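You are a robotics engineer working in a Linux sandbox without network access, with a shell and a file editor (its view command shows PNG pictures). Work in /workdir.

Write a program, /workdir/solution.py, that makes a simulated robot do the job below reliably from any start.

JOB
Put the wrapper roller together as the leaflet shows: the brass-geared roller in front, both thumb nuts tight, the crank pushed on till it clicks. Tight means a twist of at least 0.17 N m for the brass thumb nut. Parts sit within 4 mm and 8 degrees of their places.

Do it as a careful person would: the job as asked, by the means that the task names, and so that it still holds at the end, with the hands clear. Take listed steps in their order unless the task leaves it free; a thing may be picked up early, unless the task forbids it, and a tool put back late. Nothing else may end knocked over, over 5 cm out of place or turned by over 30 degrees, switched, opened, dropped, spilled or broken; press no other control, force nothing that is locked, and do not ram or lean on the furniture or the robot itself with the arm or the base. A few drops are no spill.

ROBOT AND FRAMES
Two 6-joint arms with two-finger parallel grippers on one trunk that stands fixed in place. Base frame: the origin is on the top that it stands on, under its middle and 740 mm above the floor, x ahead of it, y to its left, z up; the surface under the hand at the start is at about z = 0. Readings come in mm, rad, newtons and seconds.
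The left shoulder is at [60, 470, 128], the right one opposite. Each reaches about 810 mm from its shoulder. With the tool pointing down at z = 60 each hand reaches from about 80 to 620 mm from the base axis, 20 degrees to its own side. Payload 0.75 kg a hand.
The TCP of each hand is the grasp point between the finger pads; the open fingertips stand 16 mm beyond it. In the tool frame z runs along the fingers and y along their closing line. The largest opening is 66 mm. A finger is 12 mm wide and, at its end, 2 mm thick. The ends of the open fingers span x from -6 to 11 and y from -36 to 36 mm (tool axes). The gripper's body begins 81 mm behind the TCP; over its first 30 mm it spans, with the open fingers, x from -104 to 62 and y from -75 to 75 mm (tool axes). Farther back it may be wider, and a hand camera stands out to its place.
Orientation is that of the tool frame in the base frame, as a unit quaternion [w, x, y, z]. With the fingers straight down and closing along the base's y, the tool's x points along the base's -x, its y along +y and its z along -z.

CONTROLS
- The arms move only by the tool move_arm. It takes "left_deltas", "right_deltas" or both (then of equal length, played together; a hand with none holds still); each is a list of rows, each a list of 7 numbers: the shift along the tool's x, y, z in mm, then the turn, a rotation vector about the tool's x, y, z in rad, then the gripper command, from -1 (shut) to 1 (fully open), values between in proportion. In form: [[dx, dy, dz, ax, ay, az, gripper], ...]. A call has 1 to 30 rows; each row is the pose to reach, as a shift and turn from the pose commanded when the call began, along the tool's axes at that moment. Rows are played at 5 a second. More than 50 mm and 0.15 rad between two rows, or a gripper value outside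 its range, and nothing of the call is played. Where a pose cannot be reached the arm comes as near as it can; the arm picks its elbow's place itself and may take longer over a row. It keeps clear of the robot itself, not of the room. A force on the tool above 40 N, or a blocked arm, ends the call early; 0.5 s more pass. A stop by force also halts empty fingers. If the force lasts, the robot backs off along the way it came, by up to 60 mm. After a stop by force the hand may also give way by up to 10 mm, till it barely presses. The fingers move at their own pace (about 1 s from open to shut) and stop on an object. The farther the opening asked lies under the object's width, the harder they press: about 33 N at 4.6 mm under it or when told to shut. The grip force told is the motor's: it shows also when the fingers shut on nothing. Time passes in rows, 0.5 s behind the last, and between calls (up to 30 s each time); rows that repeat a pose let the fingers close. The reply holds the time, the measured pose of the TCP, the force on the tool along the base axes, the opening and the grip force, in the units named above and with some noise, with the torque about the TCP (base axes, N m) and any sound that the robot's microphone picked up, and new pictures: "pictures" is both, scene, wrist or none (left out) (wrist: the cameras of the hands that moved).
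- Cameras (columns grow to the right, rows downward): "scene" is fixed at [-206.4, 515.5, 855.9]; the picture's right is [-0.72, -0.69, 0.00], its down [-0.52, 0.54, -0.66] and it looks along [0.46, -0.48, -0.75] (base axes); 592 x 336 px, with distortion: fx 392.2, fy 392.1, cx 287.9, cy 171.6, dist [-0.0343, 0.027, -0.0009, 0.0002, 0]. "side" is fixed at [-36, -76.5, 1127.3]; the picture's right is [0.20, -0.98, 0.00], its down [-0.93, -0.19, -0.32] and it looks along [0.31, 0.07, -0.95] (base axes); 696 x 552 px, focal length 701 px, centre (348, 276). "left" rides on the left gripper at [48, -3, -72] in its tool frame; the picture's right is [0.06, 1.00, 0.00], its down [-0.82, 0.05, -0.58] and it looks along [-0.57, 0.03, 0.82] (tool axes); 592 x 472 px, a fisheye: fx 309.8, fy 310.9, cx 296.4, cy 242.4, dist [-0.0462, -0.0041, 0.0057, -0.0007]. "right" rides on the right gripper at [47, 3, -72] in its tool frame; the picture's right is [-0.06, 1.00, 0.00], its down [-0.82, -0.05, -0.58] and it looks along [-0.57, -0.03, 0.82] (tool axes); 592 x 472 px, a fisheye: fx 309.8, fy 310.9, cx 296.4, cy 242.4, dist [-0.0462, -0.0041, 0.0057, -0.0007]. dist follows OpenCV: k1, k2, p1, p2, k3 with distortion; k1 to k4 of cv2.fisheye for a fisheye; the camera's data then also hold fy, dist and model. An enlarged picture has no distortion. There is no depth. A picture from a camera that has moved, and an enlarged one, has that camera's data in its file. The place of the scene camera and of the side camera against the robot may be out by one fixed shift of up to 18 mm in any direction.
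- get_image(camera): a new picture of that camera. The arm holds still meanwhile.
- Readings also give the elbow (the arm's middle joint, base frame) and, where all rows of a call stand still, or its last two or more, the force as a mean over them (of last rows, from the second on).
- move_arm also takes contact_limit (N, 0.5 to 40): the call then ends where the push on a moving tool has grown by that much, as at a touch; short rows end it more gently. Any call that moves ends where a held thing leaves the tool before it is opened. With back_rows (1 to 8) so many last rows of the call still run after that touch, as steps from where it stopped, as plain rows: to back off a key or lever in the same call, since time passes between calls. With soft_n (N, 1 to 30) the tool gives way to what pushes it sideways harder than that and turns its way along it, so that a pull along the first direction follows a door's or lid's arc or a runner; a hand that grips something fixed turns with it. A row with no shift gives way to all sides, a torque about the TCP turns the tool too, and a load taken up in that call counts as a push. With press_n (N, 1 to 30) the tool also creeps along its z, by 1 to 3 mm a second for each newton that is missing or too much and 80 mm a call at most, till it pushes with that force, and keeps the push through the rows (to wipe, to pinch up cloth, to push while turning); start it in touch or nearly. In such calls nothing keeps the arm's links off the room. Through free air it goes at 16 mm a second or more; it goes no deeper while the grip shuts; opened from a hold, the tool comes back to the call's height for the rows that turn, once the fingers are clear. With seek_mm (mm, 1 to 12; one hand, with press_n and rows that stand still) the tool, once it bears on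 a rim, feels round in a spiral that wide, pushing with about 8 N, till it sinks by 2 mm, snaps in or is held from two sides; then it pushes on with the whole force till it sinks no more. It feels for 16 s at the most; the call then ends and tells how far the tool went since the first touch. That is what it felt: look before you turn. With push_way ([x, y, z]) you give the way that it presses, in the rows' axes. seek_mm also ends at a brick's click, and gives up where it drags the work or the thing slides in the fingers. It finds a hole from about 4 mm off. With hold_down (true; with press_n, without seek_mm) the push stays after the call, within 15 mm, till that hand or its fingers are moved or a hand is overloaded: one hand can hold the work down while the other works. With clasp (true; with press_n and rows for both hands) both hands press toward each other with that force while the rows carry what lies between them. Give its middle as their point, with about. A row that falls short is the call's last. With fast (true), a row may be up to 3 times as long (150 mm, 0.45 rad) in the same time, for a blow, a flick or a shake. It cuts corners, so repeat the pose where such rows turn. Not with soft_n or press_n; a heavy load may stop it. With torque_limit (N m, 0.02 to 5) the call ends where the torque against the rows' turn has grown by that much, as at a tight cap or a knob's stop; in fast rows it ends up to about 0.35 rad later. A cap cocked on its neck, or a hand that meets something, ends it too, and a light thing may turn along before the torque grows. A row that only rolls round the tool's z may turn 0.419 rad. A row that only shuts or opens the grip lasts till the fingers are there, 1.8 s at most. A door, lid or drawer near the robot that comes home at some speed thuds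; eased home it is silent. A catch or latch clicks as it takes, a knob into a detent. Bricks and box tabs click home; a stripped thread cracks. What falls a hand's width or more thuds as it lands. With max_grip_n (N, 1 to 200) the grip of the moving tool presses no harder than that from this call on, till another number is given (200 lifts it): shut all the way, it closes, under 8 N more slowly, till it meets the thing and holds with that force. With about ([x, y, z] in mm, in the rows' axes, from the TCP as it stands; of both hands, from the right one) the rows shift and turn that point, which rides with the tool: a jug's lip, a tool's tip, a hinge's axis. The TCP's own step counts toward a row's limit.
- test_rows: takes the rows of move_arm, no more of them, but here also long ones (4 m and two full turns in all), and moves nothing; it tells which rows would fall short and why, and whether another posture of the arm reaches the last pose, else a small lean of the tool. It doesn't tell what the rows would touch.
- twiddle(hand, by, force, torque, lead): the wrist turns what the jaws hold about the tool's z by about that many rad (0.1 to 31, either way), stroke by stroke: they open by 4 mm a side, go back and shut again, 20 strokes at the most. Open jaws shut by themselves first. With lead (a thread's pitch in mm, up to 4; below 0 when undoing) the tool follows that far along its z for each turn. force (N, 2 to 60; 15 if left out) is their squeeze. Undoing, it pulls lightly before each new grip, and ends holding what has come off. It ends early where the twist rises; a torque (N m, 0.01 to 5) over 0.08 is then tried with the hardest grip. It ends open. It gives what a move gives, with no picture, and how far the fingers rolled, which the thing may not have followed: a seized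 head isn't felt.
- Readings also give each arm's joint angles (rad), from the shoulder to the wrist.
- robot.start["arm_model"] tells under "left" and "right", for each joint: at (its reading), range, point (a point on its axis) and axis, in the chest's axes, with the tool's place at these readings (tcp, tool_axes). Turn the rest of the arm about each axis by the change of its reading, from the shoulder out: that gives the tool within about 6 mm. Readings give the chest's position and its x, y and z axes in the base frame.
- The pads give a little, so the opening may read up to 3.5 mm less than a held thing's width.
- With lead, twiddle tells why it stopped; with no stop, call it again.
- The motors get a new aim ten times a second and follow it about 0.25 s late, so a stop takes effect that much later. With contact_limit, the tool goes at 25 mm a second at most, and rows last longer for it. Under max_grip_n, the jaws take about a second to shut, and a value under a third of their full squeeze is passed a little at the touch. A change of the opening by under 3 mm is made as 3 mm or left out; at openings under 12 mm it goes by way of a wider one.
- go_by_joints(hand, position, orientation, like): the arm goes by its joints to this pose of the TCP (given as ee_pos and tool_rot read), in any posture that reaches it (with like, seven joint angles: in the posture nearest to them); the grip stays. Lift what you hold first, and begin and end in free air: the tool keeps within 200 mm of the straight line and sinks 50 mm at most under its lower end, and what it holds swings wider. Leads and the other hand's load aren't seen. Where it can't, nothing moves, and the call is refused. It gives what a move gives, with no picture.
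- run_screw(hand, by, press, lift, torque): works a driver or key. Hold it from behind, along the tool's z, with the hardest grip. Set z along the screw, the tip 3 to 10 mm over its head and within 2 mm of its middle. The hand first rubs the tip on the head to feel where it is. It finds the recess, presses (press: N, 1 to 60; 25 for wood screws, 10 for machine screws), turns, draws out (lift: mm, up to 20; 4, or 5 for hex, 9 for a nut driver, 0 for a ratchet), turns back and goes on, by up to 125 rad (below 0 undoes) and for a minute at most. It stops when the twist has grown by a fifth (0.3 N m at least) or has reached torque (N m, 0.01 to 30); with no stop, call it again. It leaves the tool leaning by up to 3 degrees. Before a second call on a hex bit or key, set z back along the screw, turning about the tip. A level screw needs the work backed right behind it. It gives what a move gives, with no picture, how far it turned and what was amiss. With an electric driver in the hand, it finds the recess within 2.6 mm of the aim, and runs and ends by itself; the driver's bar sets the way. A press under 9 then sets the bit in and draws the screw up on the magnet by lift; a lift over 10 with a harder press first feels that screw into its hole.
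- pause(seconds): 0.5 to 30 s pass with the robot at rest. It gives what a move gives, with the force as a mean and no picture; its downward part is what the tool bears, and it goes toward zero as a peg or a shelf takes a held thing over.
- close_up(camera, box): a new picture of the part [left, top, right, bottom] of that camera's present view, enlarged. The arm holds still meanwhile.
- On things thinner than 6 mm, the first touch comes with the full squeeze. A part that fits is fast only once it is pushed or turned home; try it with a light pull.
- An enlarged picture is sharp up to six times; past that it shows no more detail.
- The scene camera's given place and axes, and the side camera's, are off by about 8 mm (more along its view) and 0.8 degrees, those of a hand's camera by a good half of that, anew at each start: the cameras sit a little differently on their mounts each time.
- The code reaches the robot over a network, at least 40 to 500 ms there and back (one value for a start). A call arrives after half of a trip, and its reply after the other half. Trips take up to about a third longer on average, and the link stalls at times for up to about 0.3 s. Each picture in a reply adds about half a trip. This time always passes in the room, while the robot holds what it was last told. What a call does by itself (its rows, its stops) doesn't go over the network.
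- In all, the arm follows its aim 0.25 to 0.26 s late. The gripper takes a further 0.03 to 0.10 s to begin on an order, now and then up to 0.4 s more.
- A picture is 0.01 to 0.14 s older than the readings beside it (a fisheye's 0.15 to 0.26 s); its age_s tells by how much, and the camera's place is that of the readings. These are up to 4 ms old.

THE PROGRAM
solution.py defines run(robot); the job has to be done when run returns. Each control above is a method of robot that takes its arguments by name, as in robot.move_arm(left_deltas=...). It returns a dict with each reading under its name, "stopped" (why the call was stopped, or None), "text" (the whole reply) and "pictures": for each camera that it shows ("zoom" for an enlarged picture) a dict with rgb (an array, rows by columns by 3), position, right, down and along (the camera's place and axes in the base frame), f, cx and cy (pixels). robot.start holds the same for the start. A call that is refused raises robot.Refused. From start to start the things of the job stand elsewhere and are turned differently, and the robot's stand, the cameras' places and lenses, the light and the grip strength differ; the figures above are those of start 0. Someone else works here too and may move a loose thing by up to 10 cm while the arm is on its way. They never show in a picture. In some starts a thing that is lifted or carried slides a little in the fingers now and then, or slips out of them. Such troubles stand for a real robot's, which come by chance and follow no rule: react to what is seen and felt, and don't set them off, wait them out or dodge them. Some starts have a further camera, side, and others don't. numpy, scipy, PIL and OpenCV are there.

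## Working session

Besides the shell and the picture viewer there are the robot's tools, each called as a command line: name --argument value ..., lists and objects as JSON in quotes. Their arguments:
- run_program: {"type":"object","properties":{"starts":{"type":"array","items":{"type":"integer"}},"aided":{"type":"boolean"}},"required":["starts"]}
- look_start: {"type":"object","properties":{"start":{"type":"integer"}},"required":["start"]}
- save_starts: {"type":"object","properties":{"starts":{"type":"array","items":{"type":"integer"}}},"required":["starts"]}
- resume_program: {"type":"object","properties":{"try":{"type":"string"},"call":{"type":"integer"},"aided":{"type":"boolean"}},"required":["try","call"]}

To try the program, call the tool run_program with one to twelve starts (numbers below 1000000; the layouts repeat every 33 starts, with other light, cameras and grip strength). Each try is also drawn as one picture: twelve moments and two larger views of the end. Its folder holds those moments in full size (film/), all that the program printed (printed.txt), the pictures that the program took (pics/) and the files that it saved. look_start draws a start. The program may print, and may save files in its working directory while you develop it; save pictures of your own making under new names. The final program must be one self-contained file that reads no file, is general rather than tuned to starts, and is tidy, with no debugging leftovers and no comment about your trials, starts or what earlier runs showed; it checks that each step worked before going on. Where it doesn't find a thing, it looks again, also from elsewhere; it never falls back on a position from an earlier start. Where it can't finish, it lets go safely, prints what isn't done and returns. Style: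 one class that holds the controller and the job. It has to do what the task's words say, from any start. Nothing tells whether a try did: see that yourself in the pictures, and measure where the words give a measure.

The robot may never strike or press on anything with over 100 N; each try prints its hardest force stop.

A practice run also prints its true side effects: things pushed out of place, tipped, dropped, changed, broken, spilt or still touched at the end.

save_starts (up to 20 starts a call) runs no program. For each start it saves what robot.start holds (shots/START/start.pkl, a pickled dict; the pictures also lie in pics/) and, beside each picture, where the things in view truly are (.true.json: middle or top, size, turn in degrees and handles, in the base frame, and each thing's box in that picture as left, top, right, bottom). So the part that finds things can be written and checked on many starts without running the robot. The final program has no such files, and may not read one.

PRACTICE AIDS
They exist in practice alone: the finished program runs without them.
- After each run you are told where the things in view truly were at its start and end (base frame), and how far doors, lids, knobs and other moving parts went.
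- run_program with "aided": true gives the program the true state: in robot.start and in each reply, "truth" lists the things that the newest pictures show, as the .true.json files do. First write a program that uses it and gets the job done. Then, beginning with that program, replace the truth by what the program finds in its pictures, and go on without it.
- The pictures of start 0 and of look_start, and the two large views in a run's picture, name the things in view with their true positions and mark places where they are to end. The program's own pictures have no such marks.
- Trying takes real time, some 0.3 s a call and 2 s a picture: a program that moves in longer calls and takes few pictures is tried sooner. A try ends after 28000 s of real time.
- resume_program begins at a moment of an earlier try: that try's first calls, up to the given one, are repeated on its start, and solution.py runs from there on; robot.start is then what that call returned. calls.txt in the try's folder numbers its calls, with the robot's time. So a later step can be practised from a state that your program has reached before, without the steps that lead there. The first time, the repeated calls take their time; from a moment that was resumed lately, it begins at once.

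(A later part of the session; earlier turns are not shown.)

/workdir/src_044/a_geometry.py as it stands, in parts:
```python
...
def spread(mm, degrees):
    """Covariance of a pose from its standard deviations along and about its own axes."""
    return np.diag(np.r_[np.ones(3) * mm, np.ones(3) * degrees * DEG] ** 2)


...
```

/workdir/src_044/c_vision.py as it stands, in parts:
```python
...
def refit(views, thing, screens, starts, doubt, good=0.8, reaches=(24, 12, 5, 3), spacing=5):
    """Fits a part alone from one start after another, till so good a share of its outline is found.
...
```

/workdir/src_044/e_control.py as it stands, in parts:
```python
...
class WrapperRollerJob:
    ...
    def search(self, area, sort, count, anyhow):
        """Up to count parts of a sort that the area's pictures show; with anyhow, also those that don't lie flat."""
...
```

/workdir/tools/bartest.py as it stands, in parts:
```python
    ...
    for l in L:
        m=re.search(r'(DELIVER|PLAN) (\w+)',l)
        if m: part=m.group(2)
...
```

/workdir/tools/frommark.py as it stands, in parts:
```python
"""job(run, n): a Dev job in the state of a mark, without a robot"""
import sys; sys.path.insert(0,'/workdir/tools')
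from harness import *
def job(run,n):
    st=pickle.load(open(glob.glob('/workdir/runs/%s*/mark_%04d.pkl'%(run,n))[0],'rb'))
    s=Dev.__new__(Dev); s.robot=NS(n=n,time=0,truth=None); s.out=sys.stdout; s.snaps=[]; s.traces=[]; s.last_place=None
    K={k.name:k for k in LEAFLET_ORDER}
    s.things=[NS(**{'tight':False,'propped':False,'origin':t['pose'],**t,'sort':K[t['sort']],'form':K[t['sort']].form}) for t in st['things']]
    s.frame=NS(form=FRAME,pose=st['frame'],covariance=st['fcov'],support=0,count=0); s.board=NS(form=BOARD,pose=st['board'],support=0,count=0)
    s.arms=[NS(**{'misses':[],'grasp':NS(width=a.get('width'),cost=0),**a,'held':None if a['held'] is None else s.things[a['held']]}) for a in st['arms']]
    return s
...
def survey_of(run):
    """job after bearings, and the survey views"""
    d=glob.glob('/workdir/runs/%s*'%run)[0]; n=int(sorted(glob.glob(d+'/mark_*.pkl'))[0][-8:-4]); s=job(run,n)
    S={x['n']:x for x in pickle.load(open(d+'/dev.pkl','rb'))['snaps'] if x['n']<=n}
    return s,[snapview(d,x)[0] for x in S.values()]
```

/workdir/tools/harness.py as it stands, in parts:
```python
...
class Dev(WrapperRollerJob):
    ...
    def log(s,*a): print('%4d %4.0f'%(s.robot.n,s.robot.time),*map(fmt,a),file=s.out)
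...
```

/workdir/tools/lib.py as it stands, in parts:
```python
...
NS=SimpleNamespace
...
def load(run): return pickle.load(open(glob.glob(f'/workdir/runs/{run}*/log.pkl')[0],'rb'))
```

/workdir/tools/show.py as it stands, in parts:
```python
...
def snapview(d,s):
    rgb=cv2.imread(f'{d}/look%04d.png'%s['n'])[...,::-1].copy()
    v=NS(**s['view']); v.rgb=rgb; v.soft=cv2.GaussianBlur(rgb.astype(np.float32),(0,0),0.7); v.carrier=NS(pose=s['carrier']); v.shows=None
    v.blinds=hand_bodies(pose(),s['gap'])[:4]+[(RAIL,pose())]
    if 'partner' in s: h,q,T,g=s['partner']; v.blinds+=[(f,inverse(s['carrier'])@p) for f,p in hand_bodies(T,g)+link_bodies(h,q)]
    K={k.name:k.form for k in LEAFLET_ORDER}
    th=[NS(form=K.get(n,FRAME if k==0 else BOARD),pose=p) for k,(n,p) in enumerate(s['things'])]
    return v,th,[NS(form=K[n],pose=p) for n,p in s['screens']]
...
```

View /workdir/v/m.png

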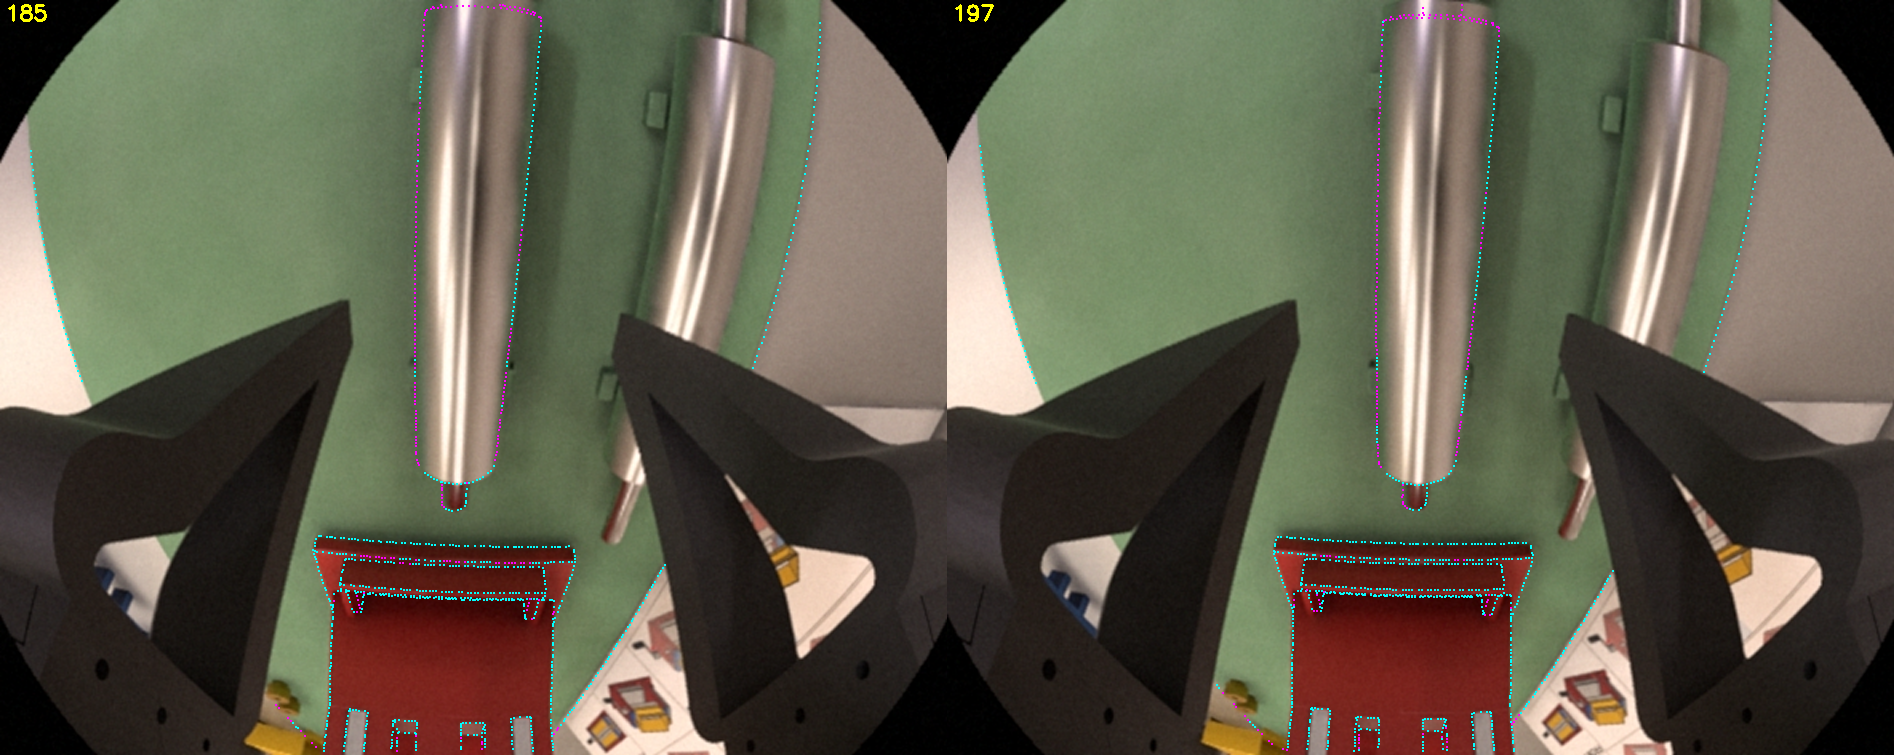

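```bash
cd /workdir && awk '/PLAN guard/{f=1} f' runs/044_start229/log.txt | grep -v "MARK\|candidate\|study" | cut -c1-215 | head -64
```

```text
 599 1035 PLAN guard [375.4 -192.2 7.8 -0.1 0.0 0.7] right 2.87 open 48 to [173.3 1.8 0.0 0.0 0.0 0.6] 0 38
 603 1046   seen [0.7 0.5 -0.6 0.5 -0.2 -0.1]
 606 1050     step 10.96 [-0.16 -0.44 -1.64] [-0.37 -0.48 -0.00] [0.20 0.20 2.00]
 607 1051     step 2.15 [0.39 0.04 -0.20] [-0.27 -0.26 -0.00] [1.20 0.00 3.60]
 608 1051     step 0.65 [0.09 0.04 -0.09] [-0.27 -0.26 -0.00] [0.10 0.30 3.10]
 608 1051   at grasp [-0.1 0.0 -0.6 -0.0 0.3 -0.2]
 609 1053   shut [-0.9 -0.6 0.2 0.2 0.0 -0.2] 23.00
 610 1054 DELIVER guard right 2.87 to [173.3 1.8 0.0 0.0 0.0 0.6] 0 38
 612 1063   lookout 60 1.90
 617 1074   hold [-0.4 -0.2 -0.5 -0.1 0.1 0.3] 23.00 at [-243.6 -3.4 65.4 -0.4 -0.5 -0.2] T[-242, -3, 65] yaw -90 tilt 1 frame [415.0, 14.0] -90
 619 1078   align 6.24 0.62
 622 1079   hold [0.0 0.0 0.0 -0.0 -0.1 -0.0] 23.00 at [-242.5 0.4 68.8 -0.0 -0.0 0.1] T[-241, 1, 69] yaw -90 tilt 0 frame [415.0, 14.0] -90
 623 1081   align 1.68 1.86
 624 1082     step 16.00 [-0.17 -0.02 -0.04] [-0.90 0.01 0.00] [0.50 1.40 2.20]
 625 1082     step 11.00 [0.12 0.84 0.78] [-0.90 0.01 0.00] [0.40 1.00 1.70]
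 626 1083     step 6.00 [0.42 1.59 0.52] [-0.91 -0.32 0.00] [0.20 0.00 1.60]
 627 1084     step 1.00 [1.02 0.54 0.47] [-1.07 -1.02 0.00] [3.90 6.40 4.80]
 628 1085     step -0.50 [1.01 0.38 1.82] [-1.69 -1.15 0.00] [4.50 7.80 4.60]
 629 1086     step -2.00 [0.95 0.36 3.35] [-2.33 -1.30 0.00] [3.80 7.40 6.20]
 630 1087     step -3.50 [0.94 0.30 4.82] [-2.96 -1.53 0.00] [4.20 7.40 7.70]
 631 1088     step -5.00 [1.01 -0.04 6.36] [-3.22 -1.33 0.00] [0.20 -4.50 7.50]
 632 1089     step -6.50 [1.02 -0.04 7.85] [-3.55 -1.09 0.00] [0.50 -3.00 10.10]
 632 1089   short 1.35 T[-238, 1, 50] yaw -90 tilt 0 frame [415.0, 14.0] -90
 639 1096 PLAN guard [174.3 3.0 -0.1 0.1 -0.0 0.5] left 2.87 open 48 to [412.7 119.1 20.0 -3.5 -0.0 0.5] 12 29
 645 1118   seen [-1.7 0.3 0.7 -0.0 0.9 -0.1]
 648 1122     step 11.00 [0.69 -0.49 0.42] [0.10 0.59 -0.00] [0.60 -1.90 2.50]
 649 1123     step 0.07 [0.32 0.36 1.40] [-0.24 0.83 0.00] [0.50 -2.20 2.40]
 650 1124     step -1.43 [0.54 0.46 -0.50] [-0.39 0.64 0.01] [-1.40 2.70 1.50]
 650 1124   at grasp [-0.6 0.5 1.9 -0.4 -0.1 0.1]
 651 1125   shut [-0.4 0.7 4.1 -0.7 0.0 0.0] 23.00
 652 1127 DELIVER guard left 7.26 to [412.6 119.2 20.0 -3.5 -0.0 0.5] 12 29
 653 1132   lookout 41 2.01
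 658 1142   hold [-0.1 0.1 0.1 0.2 -3.7 -1.5] 22.70 at [0.0 136.0 106.8 -4.6 -3.5 1.5] T[0, 136, 107] yaw -89 tilt 6 frame [415.0, 14.0] -90
 665 1152   align 4.69 0.52
 668 1154   hold [0.1 -0.0 -0.2 -0.1 -0.2 -0.0] 22.70 at [-0.1 136.2 109.8 -3.5 -0.1 0.2] T[0, 136, 110] yaw -90 tilt 4 frame [415.0, 14.0] -90
 673 1162   align 0.38 0.71
 674 1162     step 16.57 [0.48 1.81 1.04] [0.23 -0.06 0.07] [-7.90 8.30 -3.00]
 675 1163     step 8.57 [0.60 1.39 0.55] [0.00 -0.23 0.24] [-8.50 8.00 -2.20]
 676 1164     step 0.57 [-0.59 0.76 0.22] [-0.30 -0.45 0.46] [-8.70 8.00 -3.00]
 677 1165     step -0.93 [0.36 0.73 1.38] [0.00 -0.60 0.63] [-4.90 4.30 -1.00]
 680 1166   hold [0.1 -0.0 0.0 -0.3 0.0 -0.1] 22.70 at [0.5 119.0 93.1 -3.2 -0.2 0.3] T[0, 119, 93] yaw -90 tilt 4 frame [415.0, 14.0] -90
 681 1168   align 0.63 0.90
 682 1169 stopped left stopped in row 1 (left hand): the held thing left the tool; the commanded pose is now the measured one
 682 1169 TROUBLE the left arm was stopped: stopped in row 1 (left hand): the held thing left the tool; the commanded pose is now the measured one
 690 1186   frame check 0.96 [-1.3 0.2 -0.0 -0.0 -0.0 -0.0]
 697 1198 PLAN guard [426.8 125.7 32.7 19.4 -10.1 -176.7] left 2.96 open 48 to [412.1 117.9 20.0 -3.5 -0.0 0.5] 12 29
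 700 1221   seen [0.9 0.4 -2.2 0.1 -0.7 0.0]
 703 1225     step 11.02 [0.88 -0.58 0.43] [-0.20 -0.53 0.02] [0.30 -0.40 2.80]
 704 1226     step 0.32 [0.87 -0.59 -1.13] [-0.66 -0.23 -0.11] [-0.90 0.70 2.40]
 704 1226   at grasp [-0.6 -0.5 1.0 0.2 0.0 -0.1]
 705 1227   shut [-0.6 -1.1 2.0 0.3 -0.0 -0.0] 23.00
 706 1229 DELIVER guard left 3.51 to [412.3 118.3 20.0 -3.5 -0.0 0.6] 12 29
 709 1244   lookout 27 3.44
 713 1250   hold [0.5 0.4 -1.4 1.5 -1.0 0.2] 23.00 at [2.5 135.3 110.2 -2.2 0.4 -0.1] T[3, 135, 110] yaw 90 tilt 2 frame [415.0, 14.0] -90
 719 1259   align 3.90 0.78
 720 1260     step 16.55 [0.48 0.87 0.20] [0.21 0.04 -0.04] [-5.30 5.70 -2.00]
 721 1261     step 8.55 [0.29 1.83 -0.63] [-0.07 -0.14 0.15] [-6.70 7.40 -1.30]
 722 1262     step 0.55 [4.45 5.31 -0.63] [-0.21 -0.80 0.83] [-5.50 10.50 -1.90]
 722 1262 TROUBLE the left hand was pushed aside
 724 1264 DELIVER guard left 3.87 to [412.9 118.8 20.0 -3.5 -0.0 0.6] 12 29
 725 1266   lookout 28 3.06
 730 1274   hold [-0.0 0.1 0.0 0.2 0.1 -0.3] 23.00 at [-0.2 136.9 112.9 -3.6 -0.1 0.2] T[-1, 137, 113] yaw 90 tilt 4 frame [415.0, 14.0] -90
 734 1281   align 2.92 0.27
 735 1282     step 16.55 [1.75 -1.07 1.96] [0.00 0.00 0.00] [-4.00 5.00 -1.40]
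```

```bash
cd /workdir && awk '/PLAN idler/{f=1} /PLAN block/{f=0} f' runs/044_start229/log.txt | grep "hold\|short\|left at" | cut -c1-215
```

```text
 221  379   hold [-0.6 0.0 -0.0 -0.1 -1.6 -0.2] 29.40 at [12.8 4.1 135.1 -1.8 -29.9 -0.2] T[13, 4, 135] yaw -3 tilt 88 frame [415.0, 14.0] -90
 227  386   hold [0.2 -0.0 -0.3 -0.0 -0.2 0.0] 29.40 at [15.6 6.6 135.8 0.0 -29.7 -0.1] T[16, 6, 135] yaw 0 tilt 90 frame [415.0, 14.0] -90
 233  393   short 0.87 T[16, 6, 119] yaw -1 tilt 90 frame [415.0, 14.0] -90
 239  399   left at idler free 0.86 [18.0 -0.0 94.7 -6.4 -29.2 -1.8] seat 0.74 130 [15.8 -1.4 98.1 0.3 -30.0 0.1] T[16, 5, 98] yaw 180 tilt 90 frame [415.0, 14.0] -90
 255  440   hold [-0.2 0.1 -0.3 0.2 -0.0 -0.3] 29.40 at [-18.7 -4.8 132.4 0.1 15.4 0.1] T[-19, -5, 132] yaw 180 tilt 90 frame [415.0, 14.0] -90
 265  452   hold [0.5 -0.0 -0.1 0.0 -0.3 0.1] 29.40 at [-17.2 -3.8 133.4 0.5 15.6 -0.1] T[-17, -3, 132] yaw 178 tilt 90 frame [415.0, 14.0] -90
 275  464   hold [-0.4 0.0 0.0 0.4 0.2 0.2] 29.40 at [-15.6 -2.7 134.6 -0.2 14.8 0.3] T[-16, -3, 134] yaw -176 tilt 90 frame [415.0, 14.0] -90
 279  469   short -1.38 T[-15, -5, 123] yaw -176 tilt 90 frame [415.0, 14.0] -90
 285  474   left at drive roller free 0.76 [-16.3 -0.9 98.6 0.0 14.9 0.0] seat 0.74 169 [-16.4 -0.8 98.6 -0.1 15.0 -0.0] T[-16, -5, 98] yaw 0 tilt 90 frame [415.0, 14.0] -90
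```

```bash
cd /workdir && awk '$1>=683 && $1<=700' runs/044_start229/log.txt | grep "candidate" | cut -c1-150 | sort -k9 -r | head -12; SC=1.0 COLS=3 python3 tools/show.py 044_start229 693 696 700 712 713 680; cat > /tmp/tw.py <<'EOF'
import sys; sys.path.insert(0,'/workdir/tools')
from frommark import *
import re
K={k.name:k for k in LEAFLET_ORDER}
for d in sorted(sum((glob.glob('runs/%s*'%a) for a in sys.argv[1:]),[])):
    S=pickle.load(open(d+'/dev.pkl','rb'))['snaps']; L=open(d+'/log.txt').read().split('\n'); part=None; out=[]
    for l in L:
        m=re.search(r'(DELIVER|PLAN) (\w+)',l)
        if m: part=m.group(2)
        if part!='guard' or not ('  hold' in l or '  seen' in l or 'left at' in l): continue
        n=int(l.split()[0]); sn=[x for x in S if x['n'] in(n,n-1) and any(t[0]=='guard' for t in x['things'])]
        sn=list({x['n']:x for x in sn}.values())
        if not sn: continue
        views=[snapview(d,x)[0] for x in sn]; x=sn[-1]
        s=Dev.__new__(Dev); s.frame=NS(form=FRAME,pose=x['things'][0][1]); s.things=[NS(form=K[a].form,pose=p) for a,p in x['screens']]
        r=[]
        for tw in GUARD.twins:
            g=NS(form=GUARD.form,pose=x['things'][2][1]@tw)
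            s.refit(views,g,[g.pose],spread(1,1),reaches=(5,3),spacing=3); r.append((g.support,g.detail))
        out.append('%s%+.2f/%+.2f'%(l.split()[2][0],r[0][0]-r[1][0],r[0][1]-r[1][1]))
    print(d[5:].replace('_start',':'),' '.join(out).replace('0.','.'),flush=True)
EOF
python3 /tmp/tw.py 043 044 | cut -c1-250
```

```text
 697 1198   candidate guard True 0.89 0.98 185 0.69 [426.8 125.7 32.7 19.4 -10.1 -176.7]
 697 1198   candidate guard True 0.84 0.85 221 0.65 [423.6 127.4 31.9 -5.6 -10.6 2.3]
 697 1198   candidate guard True 0.80 0.98 198 0.63 [425.1 127.7 31.7 17.6 -8.2 -176.8]
 697 1198   candidate guard True 0.78 0.84 222 0.60 [420.6 129.1 32.0 -4.5 -8.9 2.4]
 697 1198   candidate guard True 0.82 0.75 189 0.60 [407.7 33.1 81.5 -0.5 -8.8 -88.1]
 697 1198   candidate guard True 0.80 0.74 183 0.58 [439.0 79.2 111.3 71.9 57.6 -62.0]
 697 1198   candidate guard True 0.81 0.73 210 0.57 [400.2 84.3 137.1 67.1 -70.6 73.9]
 697 1198   candidate guard True 0.78 0.79 145 0.57 [381.5 38.7 54.7 4.1 5.6 91.8]
 697 1198   candidate guard True 0.81 0.66 206 0.56 [399.2 83.4 135.3 67.6 66.4 -67.8]
 697 1198   candidate guard True 0.75 0.77 216 0.55 [406.8 33.5 81.9 -8.4 0.6 91.2]
 697 1198   candidate guard True 0.76 0.74 137 0.54 [436.6 -21.6 115.3 -65.6 -77.0 -75.0]
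 697 1198   candidate guard True 0.72 0.82 156 0.54 [395.6 36.2 54.5 -0.2 -3.7 -88.5]
043:138 s-.03/+.04 h+.10/+.01 s+.00/+.00 h+.03/+.01 h+.02/+.02 h-.00/+.07 l-.01/-.03
043:145 s-.00/+.00 h+.09/+.16 s-.00/+.00 h+.04/+.03 h+.03/+.08 h+.01/+.08 l+.00/+.02
043:148 s+.00/+.00 h+.09/-.13 h+.09/-.04 s-.01/+.00 h-.01/+.21 h-.01/+.09 l-.02/-.00
043:149 s-.00/-.42 h+.10/+.04 s+.00/+.00 h-.01/-.07 h-.00/-.01 l+.04/+.02
043:150 s+.00/+.00 h+.09/+.02 s+.00/+.00 h+.00/-.23 h+.01/+.03 l+.02/+.00
043:152 s+.00/+.00 h+.07/+.12 s+.00/+.00 h+.01/+.03 h-.01/+.03 l-.00/-.03
043:153 s-.00/+.00 h+.09/+.02 s+.00/+.00 h-.00/+.01 h-.01/-.02 h-.00/-.14 l-.02/-.00
043:154 s+.00/+.00 h+.12/+.29 h+.11/+.21 s+.01/+.00 h+.02/+.13 h+.00/+.01 h-.00/+.02 l+.04/-.04
043:155 s+.00/+.00 h+.10/-.02 h+.09/+.01 s+.00/+.00 h+.01/-.05 h+.00/+.05 l+.13/-.06
043:175 s+.00/+.00 h+.10/+.37 s+.00/+.01 h-.01/+.21 h-.01/+.16 h+.01/-.01 l-.01/-.09
044:198 s+.00/-.15 h+.11/+.10 s+.00/+.00 h+.02/+.04 h-.00/-.00 l+.08/-.04
044:199 s-.00/+.00 h+.09/+.02 s+.00/+.00 h+.01/+.01 h-.01/-.06 l+.02/-.05
044:201 s-.00/+.00 h+.12/+.06 s+.00/+.00 h+.09/+.20 h+.10/+.17 s-.00/+.00 h+.01/-.02 h-.02/+.05 l+.07/-.02
044:205 s+.00/+.00 h+.09/-.01 s+.00/+.00 h-.00/+.03 h+.02/+.01 l+.28/-.13
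044:210 s+.00/+.23 h+.10/+.04 s-.00/-.01 h-.00/-.11 h-.00/-.17 l+.03/-.01
044:222 s+.00/+.00 h+.15/+.31 h+.12/+.31 s-.01/-.01 h+.01/+.01 h+.01/+.01 l+.00/-.00
044:225 s+.00/+.00 h+.11/+.06 s-.00/+.00 h+.14/+.11 s+.00/+.00 h+.14/+.11 s+.00/+.00 h-.01/+.03 h+.06/-.05 l+.01/-.02
044:226 s-.00/-.01 h+.10/+.01 s+.00/+.00 h-.01/-.22 h-.00/-.16 l+.00/-.10
044:227 
044:228 s-.00/-.00 h+.10/+.03 h+.09/+.04 s-.00/+.00 h-.00/+.02 h+.01/-.08 l+.10/-.15
044:229 s-.00/-.15 h+.13/+.10 h+.12/+.11 s+.00/+.00 h-.00/+.00 h-.01/+.00 h+.02/-.01 s+.00/+.00 h-.04/-.10 h-.01/-.51 h-.00/-.44 h-.02/-.48 h-.07/-.31 h-.07/-.26 s+.00/+.00 h-.00/+.00 h+.01/+.00 h-.00/+.00 h+.03/-.07 h-.02/+.00 h-.01/+.00 h+.01/-.05 
044:230 s+.00/+.23 h+.09/-.03 s+.00/+.00 h-.00/-.02 h+.02/-.01 l+.04/-.01Traceback (most recent call last):
  File "/workdir/tools/show.py", line 16, in <module>
    s=[x for x in S if x['n']==n][-1]; v,th,scr=snapview(d,s)
      ~~~~~~~~~~~~~~~~~~~~~~~~~~~^^^^
IndexError: list index out of range
```

View /workdir/v/m.png

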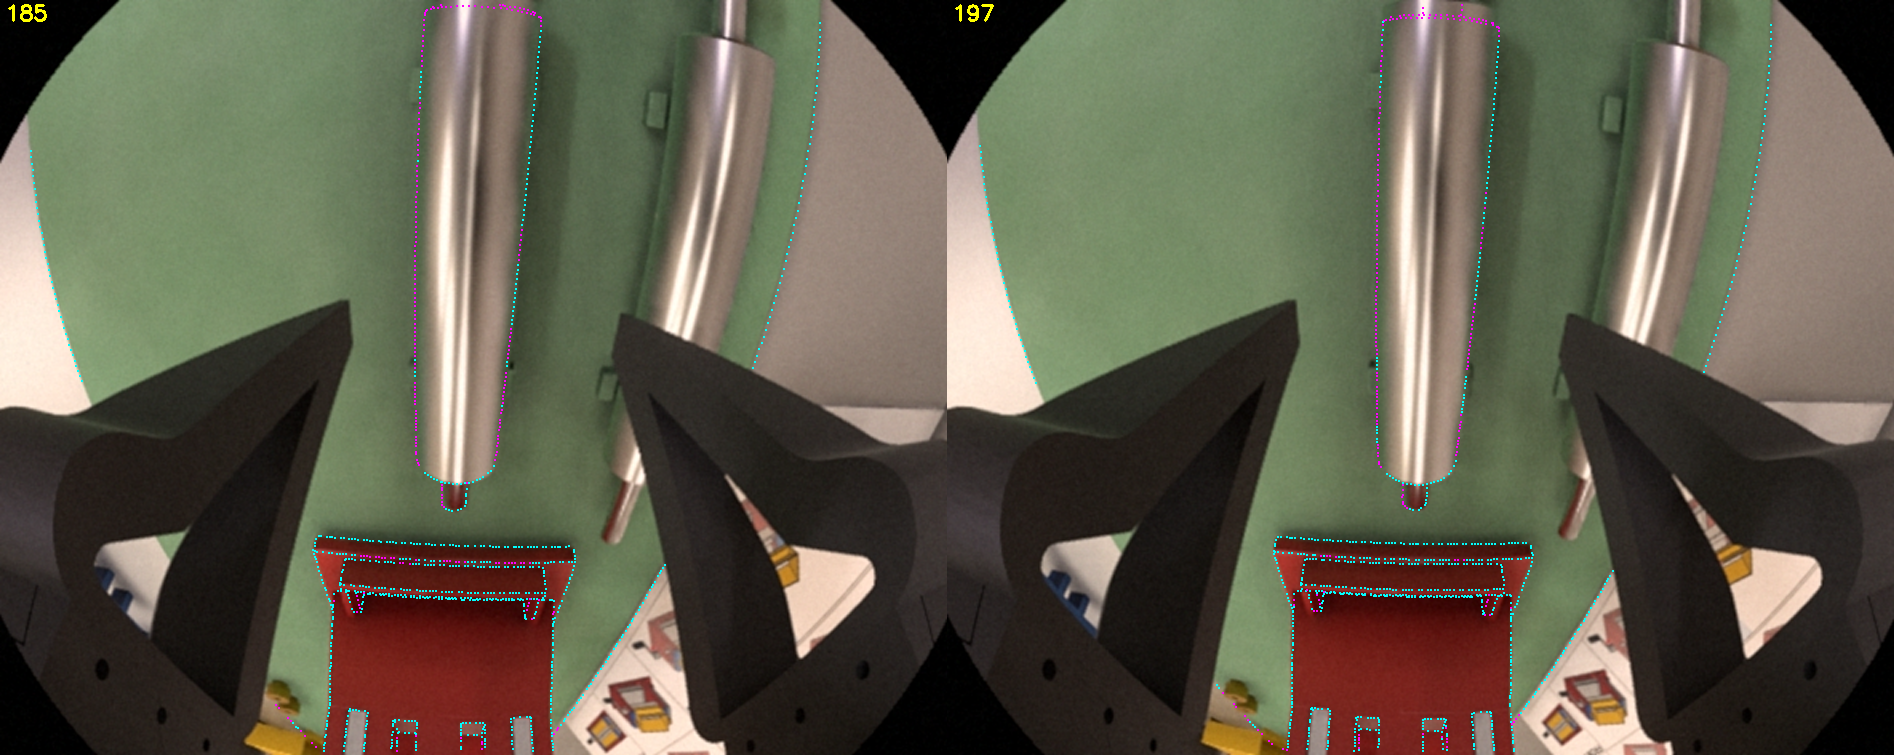

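```bash
cd /workdir && for r in 199 201 210; do echo == $r; awk '/DELIVER crank/{f=1} f' runs/044_start$r/log.txt | grep "push\|  crank\|TROUBLE\|short" | cut -c1-135 | tail -n +4 | awk '!/push/ || /push (6|18|27|36) /|| /True/' | head -24; done
```

```text
== 199
 684 1182   short -1.48 T[5, -146, 78] yaw 0 tilt 90 frame [415.0, 14.0] -90
 692 1202   crank 0.90 [-0.2 -8.3 0.5 6.4 -4.5 -0.6] False T[-14, -149, 66] yaw 61 tilt 96 frame [415.0, 14.0] -90
 704 1217     push 6 [0.33 -1.16 4.81] [-2.00 -7.10 -2.90] False
 709 1222   crank 0.86 [-1.0 -6.9 0.2 5.1 -0.6 -1.3] False T[-17, -148, 67] yaw 92 tilt 95 frame [415.0, 14.0] -90
 709 1222 TROUBLE the crank did not click home
 717 1242   crank 0.94 [0.0 -6.8 0.4 5.2 -1.0 -1.4] False T[-17, -148, 67] yaw 92 tilt 95 frame [415.0, 14.0] -90
 726 1253     push 6 [-1.14 -0.87 0.06] [-3.30 -6.70 -1.80] False
 730 1257     push 18 [-0.04 -0.65 0.12] [-3.20 -17.70 -1.40] False
 731 1258     push 21 [-0.20 -0.05 0.60] [-2.20 -20.00 -2.30] True
 736 1263   crank 0.92 [-0.7 -0.8 -0.2 0.4 -1.4 -0.1] True T[-15, -144, 70] yaw 17 tilt 90 frame [415.0, 14.0] -90
== 201
 787 1322   short -0.75 T[9, -146, 83] yaw 0 tilt 90 frame [415.0, 14.0] -90
 795 1341   crank 0.92 [-0.9 -8.3 0.2 7.0 -0.4 -0.6] False T[-16, -149, 66] yaw 91 tilt 97 frame [415.0, 14.0] -90
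 804 1352     push 6 [0.92 -1.30 4.54] [0.10 -5.10 -1.80] False
 809 1358   crank 0.95 [-0.9 -6.4 0.0 5.0 -0.9 -0.8] False T[-16, -147, 67] yaw 86 tilt 95 frame [415.0, 14.0] -90
 809 1358 TROUBLE the crank did not click home
 817 1377   crank 0.94 [-0.1 -6.1 0.1 5.0 -0.8 -0.7] False T[-16, -147, 67] yaw 86 tilt 95 frame [415.0, 14.0] -90
 829 1391   crank 0.96 [-0.3 -2.6 -0.7 1.1 -1.0 -0.9] False T[-16, -146, 69] yaw 61 tilt 91 frame [415.0, 14.0] -90
 829 1391 TROUBLE the crank did not click home
 837 1410   crank 0.95 [-0.3 -2.6 -0.7 1.0 -1.0 -0.9] False T[-16, -146, 69] yaw 61 tilt 91 frame [415.0, 14.0] -90
 845 1420     push 6 [-0.06 -0.91 0.94] [-3.50 -5.20 -1.70] False
 849 1424     push 18 [0.68 -1.18 1.45] [-1.20 -15.90 -1.80] False
 850 1425     push 21 [-0.12 -0.25 1.62] [-4.40 -18.90 -2.20] True
 855 1430   crank 0.95 [-0.4 -0.3 -0.5 -0.2 -1.2 -0.6] True T[-15, -144, 70] yaw 1 tilt 90 frame [415.0, 14.0] -90
== 210
 737 1170   short -2.23 T[5, -146, 79] yaw 0 tilt 90 frame [415.0, 14.0] -90
 745 1188   crank 0.78 [-1.2 -6.0 0.1 5.4 -1.5 0.0] False T[-15, -148, 67] yaw 82 tilt 95 frame [415.0, 14.0] -90
 753 1196     push 6 [-0.30 -0.78 4.84] [-0.30 -5.10 -2.90] False
 758 1201   crank 0.80 [-1.1 -6.2 0.2 5.7 -1.2 -0.8] False T[-16, -147, 67] yaw 86 tilt 95 frame [415.0, 14.0] -90
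 758 1201 TROUBLE the crank did not click home
 766 1219   crank 0.90 [-1.0 -6.6 0.0 5.5 -1.3 -0.5] False T[-16, -147, 67] yaw 86 tilt 95 frame [415.0, 14.0] -90
 776 1230     push 6 [-0.17 -0.44 0.80] [-1.80 -6.70 -1.20] False
 780 1233     push 18 [-0.32 0.51 1.29] [-1.20 -15.60 -1.90] True
 785 1238   crank 0.90 [-1.0 -0.7 -0.6 0.4 -1.6 -0.9] True T[-16, -144, 70] yaw 2 tilt 90 frame [415.0, 14.0] -90
```

```bash
cd /workdir && awk '$1>=692 && $1<=704' runs/044_start199/log.txt | grep "step\|push" | grep -v MARK | cut -c1-125; echo; awk '$1>=795 && $1<=829' runs/044_start201/log.txt | grep "step\|push" | grep -v MARK| cut -c1-125; echo; awk '$1>=745 && $1<=777' runs/044_start210/log.txt | grep "step\|push" | grep -v MARK | cut -c1-125; echo; for r in runs/04[134]_*; do awk '/  crank [01]/{f=1} f&&/push 6 /{print $5,$6,$7}' $r/log.txt | tr '\n' ' '; done
```

```text
 700 1214     step 9.77 [-0.77 -0.13 -1.67] [-0.24 -0.01 0.16] [-2.00 -1.30 -2.60]
 701 1214     step 5.77 [-0.41 -0.80 -1.29] [0.13 -0.18 0.94] [-0.80 0.30 -2.40]
 702 1215     step 1.77 [1.06 -2.50 -1.23] [0.29 -0.30 1.49] [0.10 -2.10 -3.60]
 703 1216     step -2.08 [0.05 -0.64 4.02] [-0.34 -0.32 1.87] [0.00 -1.70 -4.30]
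 704 1217     push 6 [0.33 -1.16 4.81] [-2.00 -7.10 -2.90] False

 800 1348     step 10.03 [0.20 -0.51 -1.02] [0.00 0.00 0.00] [-2.10 -1.50 -1.40]
 801 1349     step 6.03 [-0.25 -0.51 2.22] [-0.11 -0.09 0.43] [-0.70 -2.10 -6.00]
 802 1350     step 2.03 [1.39 -2.46 -0.46] [0.01 0.16 -0.69] [-6.20 -4.30 3.20]
 803 1352     step -1.94 [1.17 -1.08 2.41] [-0.74 0.20 -0.73] [-0.60 -0.70 -4.00]
 804 1352     push 6 [0.92 -1.30 4.54] [0.10 -5.10 -1.80] False
 821 1383     step 7.46 [0.04 -0.50 -0.82] [0.33 -0.03 0.04] [-2.10 -2.10 -1.90]
 822 1384     step 3.46 [0.33 -0.84 -0.42] [0.28 -0.10 0.39] [-3.10 -1.60 -1.90]
 823 1385     step -0.37 [0.91 -1.75 -0.77] [0.08 -0.11 0.51] [-3.20 -2.20 -3.50]
 824 1386     step -1.87 [1.08 -0.55 4.14] [-0.45 -0.11 0.72] [4.10 -0.70 -4.90]

 749 1193     step 7.69 [0.22 -0.52 -0.43] [0.22 0.02 -0.15] [-4.70 -3.20 3.60]
 750 1194     step 3.69 [-0.29 -0.10 -0.91] [0.09 -0.01 0.00] [-2.60 -1.80 -3.00]
 751 1194     step 0.20 [0.57 -1.36 -0.98] [0.23 -0.10 0.42] [-2.90 -2.90 -2.20]
 752 1195     step -1.30 [0.33 -0.59 3.21] [-0.10 -0.15 0.76] [2.30 -0.30 -4.40]
 753 1196     push 6 [-0.30 -0.78 4.84] [-0.30 -5.10 -2.90] False
 772 1227     step 7.90 [0.25 -0.07 0.69] [0.00 0.00 0.00] [-3.70 -1.60 0.60]
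 773 1228     step 3.90 [-1.02 -0.17 -0.19] [-0.13 0.09 -0.34] [-5.10 -2.10 2.60]
 774 1229     step 0.21 [0.57 -0.93 -0.12] [0.37 0.03 -0.28] [-4.90 -2.90 2.70]
 775 1230     step -1.29 [0.82 -0.20 0.22] [0.04 0.07 -0.32] [-2.90 -2.60 -0.80]
 776 1230     push 6 [-0.17 -0.44 0.80] [-1.80 -6.70 -1.20] False
 777 1231     push 9 [-0.23 -0.40 0.94] [-1.10 -8.90 -1.10] False

[-0.74 -0.75 0.04] [-0.21 -1.84 1.34] [-1.05 -0.89 -1.74] [0.44 -0.91 1.48] [-0.80 -0.53 2.60] [0.21 -0.90 2.48] [-0.89 -0.94 3.57] [-1.61 -1.34 -1.13] [-1.78 -2.89 -1.27] [-0.34 -0.90 2.88] [-0.42 -1.15 -0.38] [-0.84 -0.94 2.31] [-1.28 -0.86 0.03] [-1.62 -0.52 -0.54] [-2.26 -0.94 -0.27] [-0.70 -1.16 0.53] [-2.52 -0.74 2.20] [0.29 -5.93 0.33] [0.24 -0.71 2.80] [0.33 -1.16 4.81] [-1.14 -0.87 0.06] [0.92 -1.30 4.54] [-0.06 -0.91 0.94] [-0.45 -0.75 0.24] [-0.30 -0.78 4.84] [-0.17 -0.44 0.80] [-0.20 -1.22 -0.08] [-0.77 -1.14 -0.45] [-0.93 -0.78 1.56] [-0.94 -0.87 -0.47] [-0.10 -1.06 3.98] 
```

```bash
cd /workdir && cat src/d_arm.py
```

```text
# ---------------------------------------------------------------- the arms

HANDS = ('left', 'right')
SIGN = {'left': -1, 'right': 1}
SHOULDER = {'left': np.array([60, 470, 128.0]), 'right': np.array([60, -470, 128.0])}
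UPPER_ARM, CRANK_ANGLE, FOREARM, WRIST = 305.9, 0.196, 300.0, 199.7
# Plans keep the joints between JOINT_LOW and JOINT_HIGH; corrections on the way may use up to JOINT_STOPS.
JOINT_LOW = np.array([-2.8, -1.7, 0.47, -2.5, 0.3, -2.9])
JOINT_HIGH = np.array([2.8, 1.12, 2.95, 2.5, 2.08, 2.9])
JOINT_STOPS = np.array([[-3, -1.75, 0.3, -3, 0.15, -3], [3, 1.18, 3.05, 3, 2.16, 3]])


def forward(hand, q):
    """The tool's pose at these joint angles, and a point on each joint's axis and its direction."""
    s = SIGN[hand]
    swing = turn(Z * s * q[0])
    fore = swing @ turn(Y * (q[1] + q[2]))
    rolled = fore @ turn(Z * s * q[3])
    axes = rolled @ turn(Y * q[4]) @ turn(Z * s * q[5])
    elbow = SHOULDER[hand] + swing @ turn(Y * (q[1] + CRANK_ANGLE)) @ Z * UPPER_ARM
    wrist = elbow + fore[:, 2] * FOREARM
    points = np.array([SHOULDER[hand], SHOULDER[hand], elbow, wrist, wrist, wrist])
    lines = np.array([s * Z, swing[:, 1], swing[:, 1], s * fore[:, 2], rolled[:, 1], s * axes[:, 2]])
    return pose(wrist + axes[:, 2] * WRIST, axes), points, lines


def joints_for(hand, tool):
    """Joint angles for a tool pose, elbow up and wrist unflipped; for one too far away, those of the stretched arm."""
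    s = SIGN[hand]
    x, y, z = tool[:3, 3] - tool[:3, 2] * WRIST - SHOULDER[hand]
    cosine = np.clip((x * x + y * y + z * z - UPPER_ARM ** 2 - FOREARM ** 2) / (2 * UPPER_ARM * FOREARM), -1, 0.985)
    heading, bend = np.arctan2(y, x), np.arccos(cosine)
    lean = np.arctan2(np.hypot(x, y), z) - np.arctan2(FOREARM * np.sin(bend), UPPER_ARM + FOREARM * cosine)
    rest = (turn(Z * heading) @ turn(Y * (lean + bend))).T @ tool[:3, :3]
    return np.array([s * heading, lean - CRANK_ANGLE, bend + CRANK_ANGLE, s * np.arctan2(rest[1, 2], rest[0, 2]),
                     np.arccos(np.clip(rest[2, 2], -1, 1)), s * np.arctan2(rest[2, 1], -rest[2, 0])])


def jacobian(hand, q):
    """Twist of the tool, in its own axes, for a turn of each joint."""
    tool, points, lines = forward(hand, q)
    return np.c_[np.cross(lines, tool[:3, 3] - points) @ tool[:3, :3], lines @ tool[:3, :3]].T


def pointing(heading, lean=0.0, roll=0.0):
    """Tool axes: fingers down, leaning by lean towards heading, the camera behind them unless rolled (degrees)."""
    return turn(Z * heading * DEG) @ turn(Y * (180 - lean) * DEG) @ turn(Z * roll * DEG)




def along_z(start, way):
    way = unit(way)
    side = unit(np.cross(way, (0.6, 0.8, 0.0123)))
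    return pose(start, np.c_[side, np.cross(way, side), way])


UPPER_LINK = shape([barrel(2, [(40, 50), (UPPER_ARM + 35, 50)], sides=8)], pitch=12)
FORE_LINK = shape([barrel(2, [(-30, 36), (FOREARM, 36)], sides=8)], pitch=12)
ARM_FOOT = shape([barrel(2, [(0, 112), (22, 112)], sides=8), barrel(2, [(22, 80), (175, 80)], sides=8)], pitch=12)
POLE = shape([barrel(2, [(0, 62), (25, 62)], sides=8), box((-30, 30), (-30, 30), (25, 900))], pitch=12)
FIXTURES = [(POLE, pose())] + [(ARM_FOOT, pose(SHOULDER[hand] * (1, 1, 0))) for hand in HANDS]


def own_foot(hand):
    return FIXTURES[1 + HANDS.index(hand)]


def link_bodies(hand, q):
    shoulder, _, elbow, wrist = forward(hand, q)[1][:4]
    return [(UPPER_LINK, along_z(shoulder, elbow - shoulder)), (FORE_LINK, along_z(elbow, wrist - elbow))]


# How the true tool pose differs from the readings: offsets of the six joints, of the tool, of the arm's foot,
# and a rest that holds only near the present posture.
JOINTS, TOOL, FOOT, LOCAL = (slice(k, k + 6) for k in range(0, 24, 6))
LOCAL_DOUBT = spread(0.6, 0.18)
FIRST_DOUBT = block_diag(np.diag((np.array([1.2, 1, 1.2, 3.5, 1.8, 3]) * DEG) ** 2), spread(0.6, 0.25),
                         spread((12, 12, 3), (0.5, 0.5, 2)), LOCAL_DOUBT)

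# Per joint, in rad: half the band in which friction holds it, how far it sags, and the run-up that takes up the band.
SLACK = np.array([4.5, 14, 6, 5, 5, 5]) / 1000
FIRST_SAG = np.array([0, -18, -8, 0, 0, 0]) / 1000
SAG_LIMITS = np.array([[-16, -55, -50, -26, -48, -26], [18, 30, 42, 26, 22, 30]]) / 1000
RUN_UP = np.array([5, 8, 10, 8, 10, 8]) / 1000
STIFFNESS = np.array([92, 260, 215, 73, 128, 9]) * 1000  # N mm for a radian


def foot_shift(arm):
    return pose(SHOULDER[arm.hand]) @ step(arm.error[FOOT]) @ pose(-SHOULDER[arm.hand])


def true_tool(arm, q):
    """Where the tool is thought to be when the joints read q."""
    return foot_shift(arm) @ forward(arm.hand, q + arm.error[JOINTS])[0] @ step(arm.error[TOOL] + arm.error[LOCAL])


def nearest_readings(arm, tool):
    """What the joints read when the tool truly is as near to this pose as it can get."""
    ideal = inverse(foot_shift(arm)) @ tool @ inverse(step(arm.error[TOOL] + arm.error[LOCAL]))
    return np.clip(joints_for(arm.hand, ideal) - arm.error[JOINTS], *JOINT_STOPS)


def readings_for(arm, tool):
    """What the joints read when the tool truly is at this pose; None unless that is well within reach."""
    q = nearest_readings(arm, tool)
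    return q if np.all((q > JOINT_LOW) & (q < JOINT_HIGH)) else None


def error_slopes(arm, q):
    """Twist of the true tool, in its own axes, for each of the arm's errors."""
    foot = adjoint(inverse(true_tool(arm, q)) @ pose(SHOULDER[arm.hand]))
    return np.hstack([jacobian(arm.hand, q + arm.error[JOINTS]), np.eye(6), foot, np.eye(6)])
```

```bash
cd /workdir && grep -v "candidate" runs/044_start226/log.txt | awk '$1>=29 && $1<=46' | tail -n 22 | cut -c1-190; sed -n 34,44p runs/044_start226/calls.txt | tr '\n' ';'; echo; awk '$1>=60 && $1<=72' runs/043_start145/log.txt | grep -v "study" | cut -c1-170 | tail -12
```

```text
  29   39   study r23 [-0.1 0.0 -0.1 0.0 0.0 -0.0] f:0.59/58 b:0.68/193
  29   39   study l13 [-0.4 -0.1 0.2 -0.0 0.0 0.0] f:0.89/66 b:0.78/127
  29   39   study r26 [-0.2 -0.3 0.0 -0.1 0.0 -0.0] f:0.88/35 b:0.89/183
  29   39   study l16 [0.2 0.1 0.3 -0.0 -0.0 0.0] f:0.94/111 b:0.57/123
  29   39   study r29 [-0.0 0.1 0.3 0.0 -0.0 0.0] f:0.86/101 b:0.53/115
  29   39 MARK step pan
  29   39 PLAN pan [265.5 346.5 8.4 -1.8 -0.5 162.0] left 0.32 open 26 to [413.5 -0.1 20.7 0.0 0.0 179.9] 3 16
  33   68   study l33 [0.1 -1.6 0.1 0.1 0.0 0.1] f:0.00/0 b:0.57/14
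  33   68   study l33 [0.2 -1.6 -0.1 0.1 0.0 0.1] f:0.00/0 b:0.51/16 pan:0.96/127
  33   68   seen [-0.0 -1.1 -1.9 1.5 -1.0 -1.1]
  36   72     step 10.98 [0.08 -1.03 -0.17] [0.45 -0.32 0.01] [1.50 -0.30 2.70]
  37   73     step 0.69 [-0.04 0.09 0.84] [0.42 0.19 -0.00] [0.40 -1.90 3.00]
  38   74     step -0.81 [0.04 0.28 1.47] [0.42 0.19 -0.00] [-4.90 1.20 18.40]
  38   74   at grasp [-0.3 0.1 -0.7 -0.2 0.1 0.5]
  39   75 stopped left stopped in row 1 (left hand): the force on the tool passed its limit at 40 N (the readings are from after the stop); the commanded pose is now the measured one
  39   75   shut [-0.1 -1.2 -0.6 0.0 0.3 0.3] 3.00
  40   77 MARK step pan
  40   77 DELIVER pan left 0.30 to [413.5 -0.1 20.7 0.0 0.0 179.9] 3 16
  42   85   lookout 23 2.64
  46   92   study l45 [2.0 0.2 0.2 -0.0 0.2 0.2] r46 [0.4 2.8 0.8 -0.2 -0.2 0.1] f:0.88/130 b:0.96/166
  46   92   study l45 [1.8 0.2 0.5 -0.0 0.2 0.2] r46 [0.5 2.4 1.1 -0.3 -0.2 0.0] f:0.87/130 b:0.96/167 pan:0.93/166
  46   92   hold [-1.3 0.3 -1.4 0.2 -1.2 0.1] 2.20 at [-112.0 0.7 62.6 -0.5 -3.8 179.4] T[-111, -2, 63] yaw -90 tilt 2 frame [415.0, 14.0] -90
34 70.2 s move_arm;35 71.5 s move_arm;36 72.3 s move_arm;37 73.3 s move_arm;38 74.0 s move_arm;39 75.0 s move_arm;40 76.8 s move_arm;41 82.4 s move_arm;42 85.2 s move_arm;43 90.6 s move_arm;44 91.6 s pause;
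  61  111     step 80.15 [0.15 3.29 -0.11] [-0.04 0.25 -0.19] [-7.30 15.80 -3.60]
  62  112     step 72.15 [0.47 2.95 0.75] [0.01 -0.24 0.05] [-8.00 15.40 -2.70]
  63  112     step 64.15 [0.12 2.73 0.22] [-0.03 -0.55 -0.14] [-5.40 12.80 -2.90]
  64  113     step 56.15 [0.47 2.68 0.78] [-0.01 -0.74 -0.05] [-9.50 16.40 -2.30]
  65  114     step 48.15 [-0.44 2.48 -0.24] [-0.06 -0.99 -0.25] [-8.90 16.20 -3.90]
  66  115     step 40.15 [0.21 2.13 0.07] [0.02 -1.04 0.12] [-8.80 15.70 -3.60]
  67  116     step 32.15 [-1.49 1.21 0.93] [0.02 -1.04 0.12] [-8.00 12.90 -2.60]
  68  117     step 24.15 [-2.31 -1.48 -0.59] [0.02 -1.04 0.12] [-5.50 6.90 -0.70]
  69  117     step 16.15 [-4.98 -4.35 2.05] [0.35 -0.82 1.57] [0.30 -3.90 1.80]
  70  118     step 28.74 [3.57 -0.89 -2.57] [0.00 0.00 0.00] [4.20 -7.40 -1.30]
  71  120     step 20.74 [-0.77 -2.49 -4.60] [-0.00 -0.25 0.00] [1.00 -4.40 0.70]
  71  120 TROUBLE a pose is out of reach of the left arm
```

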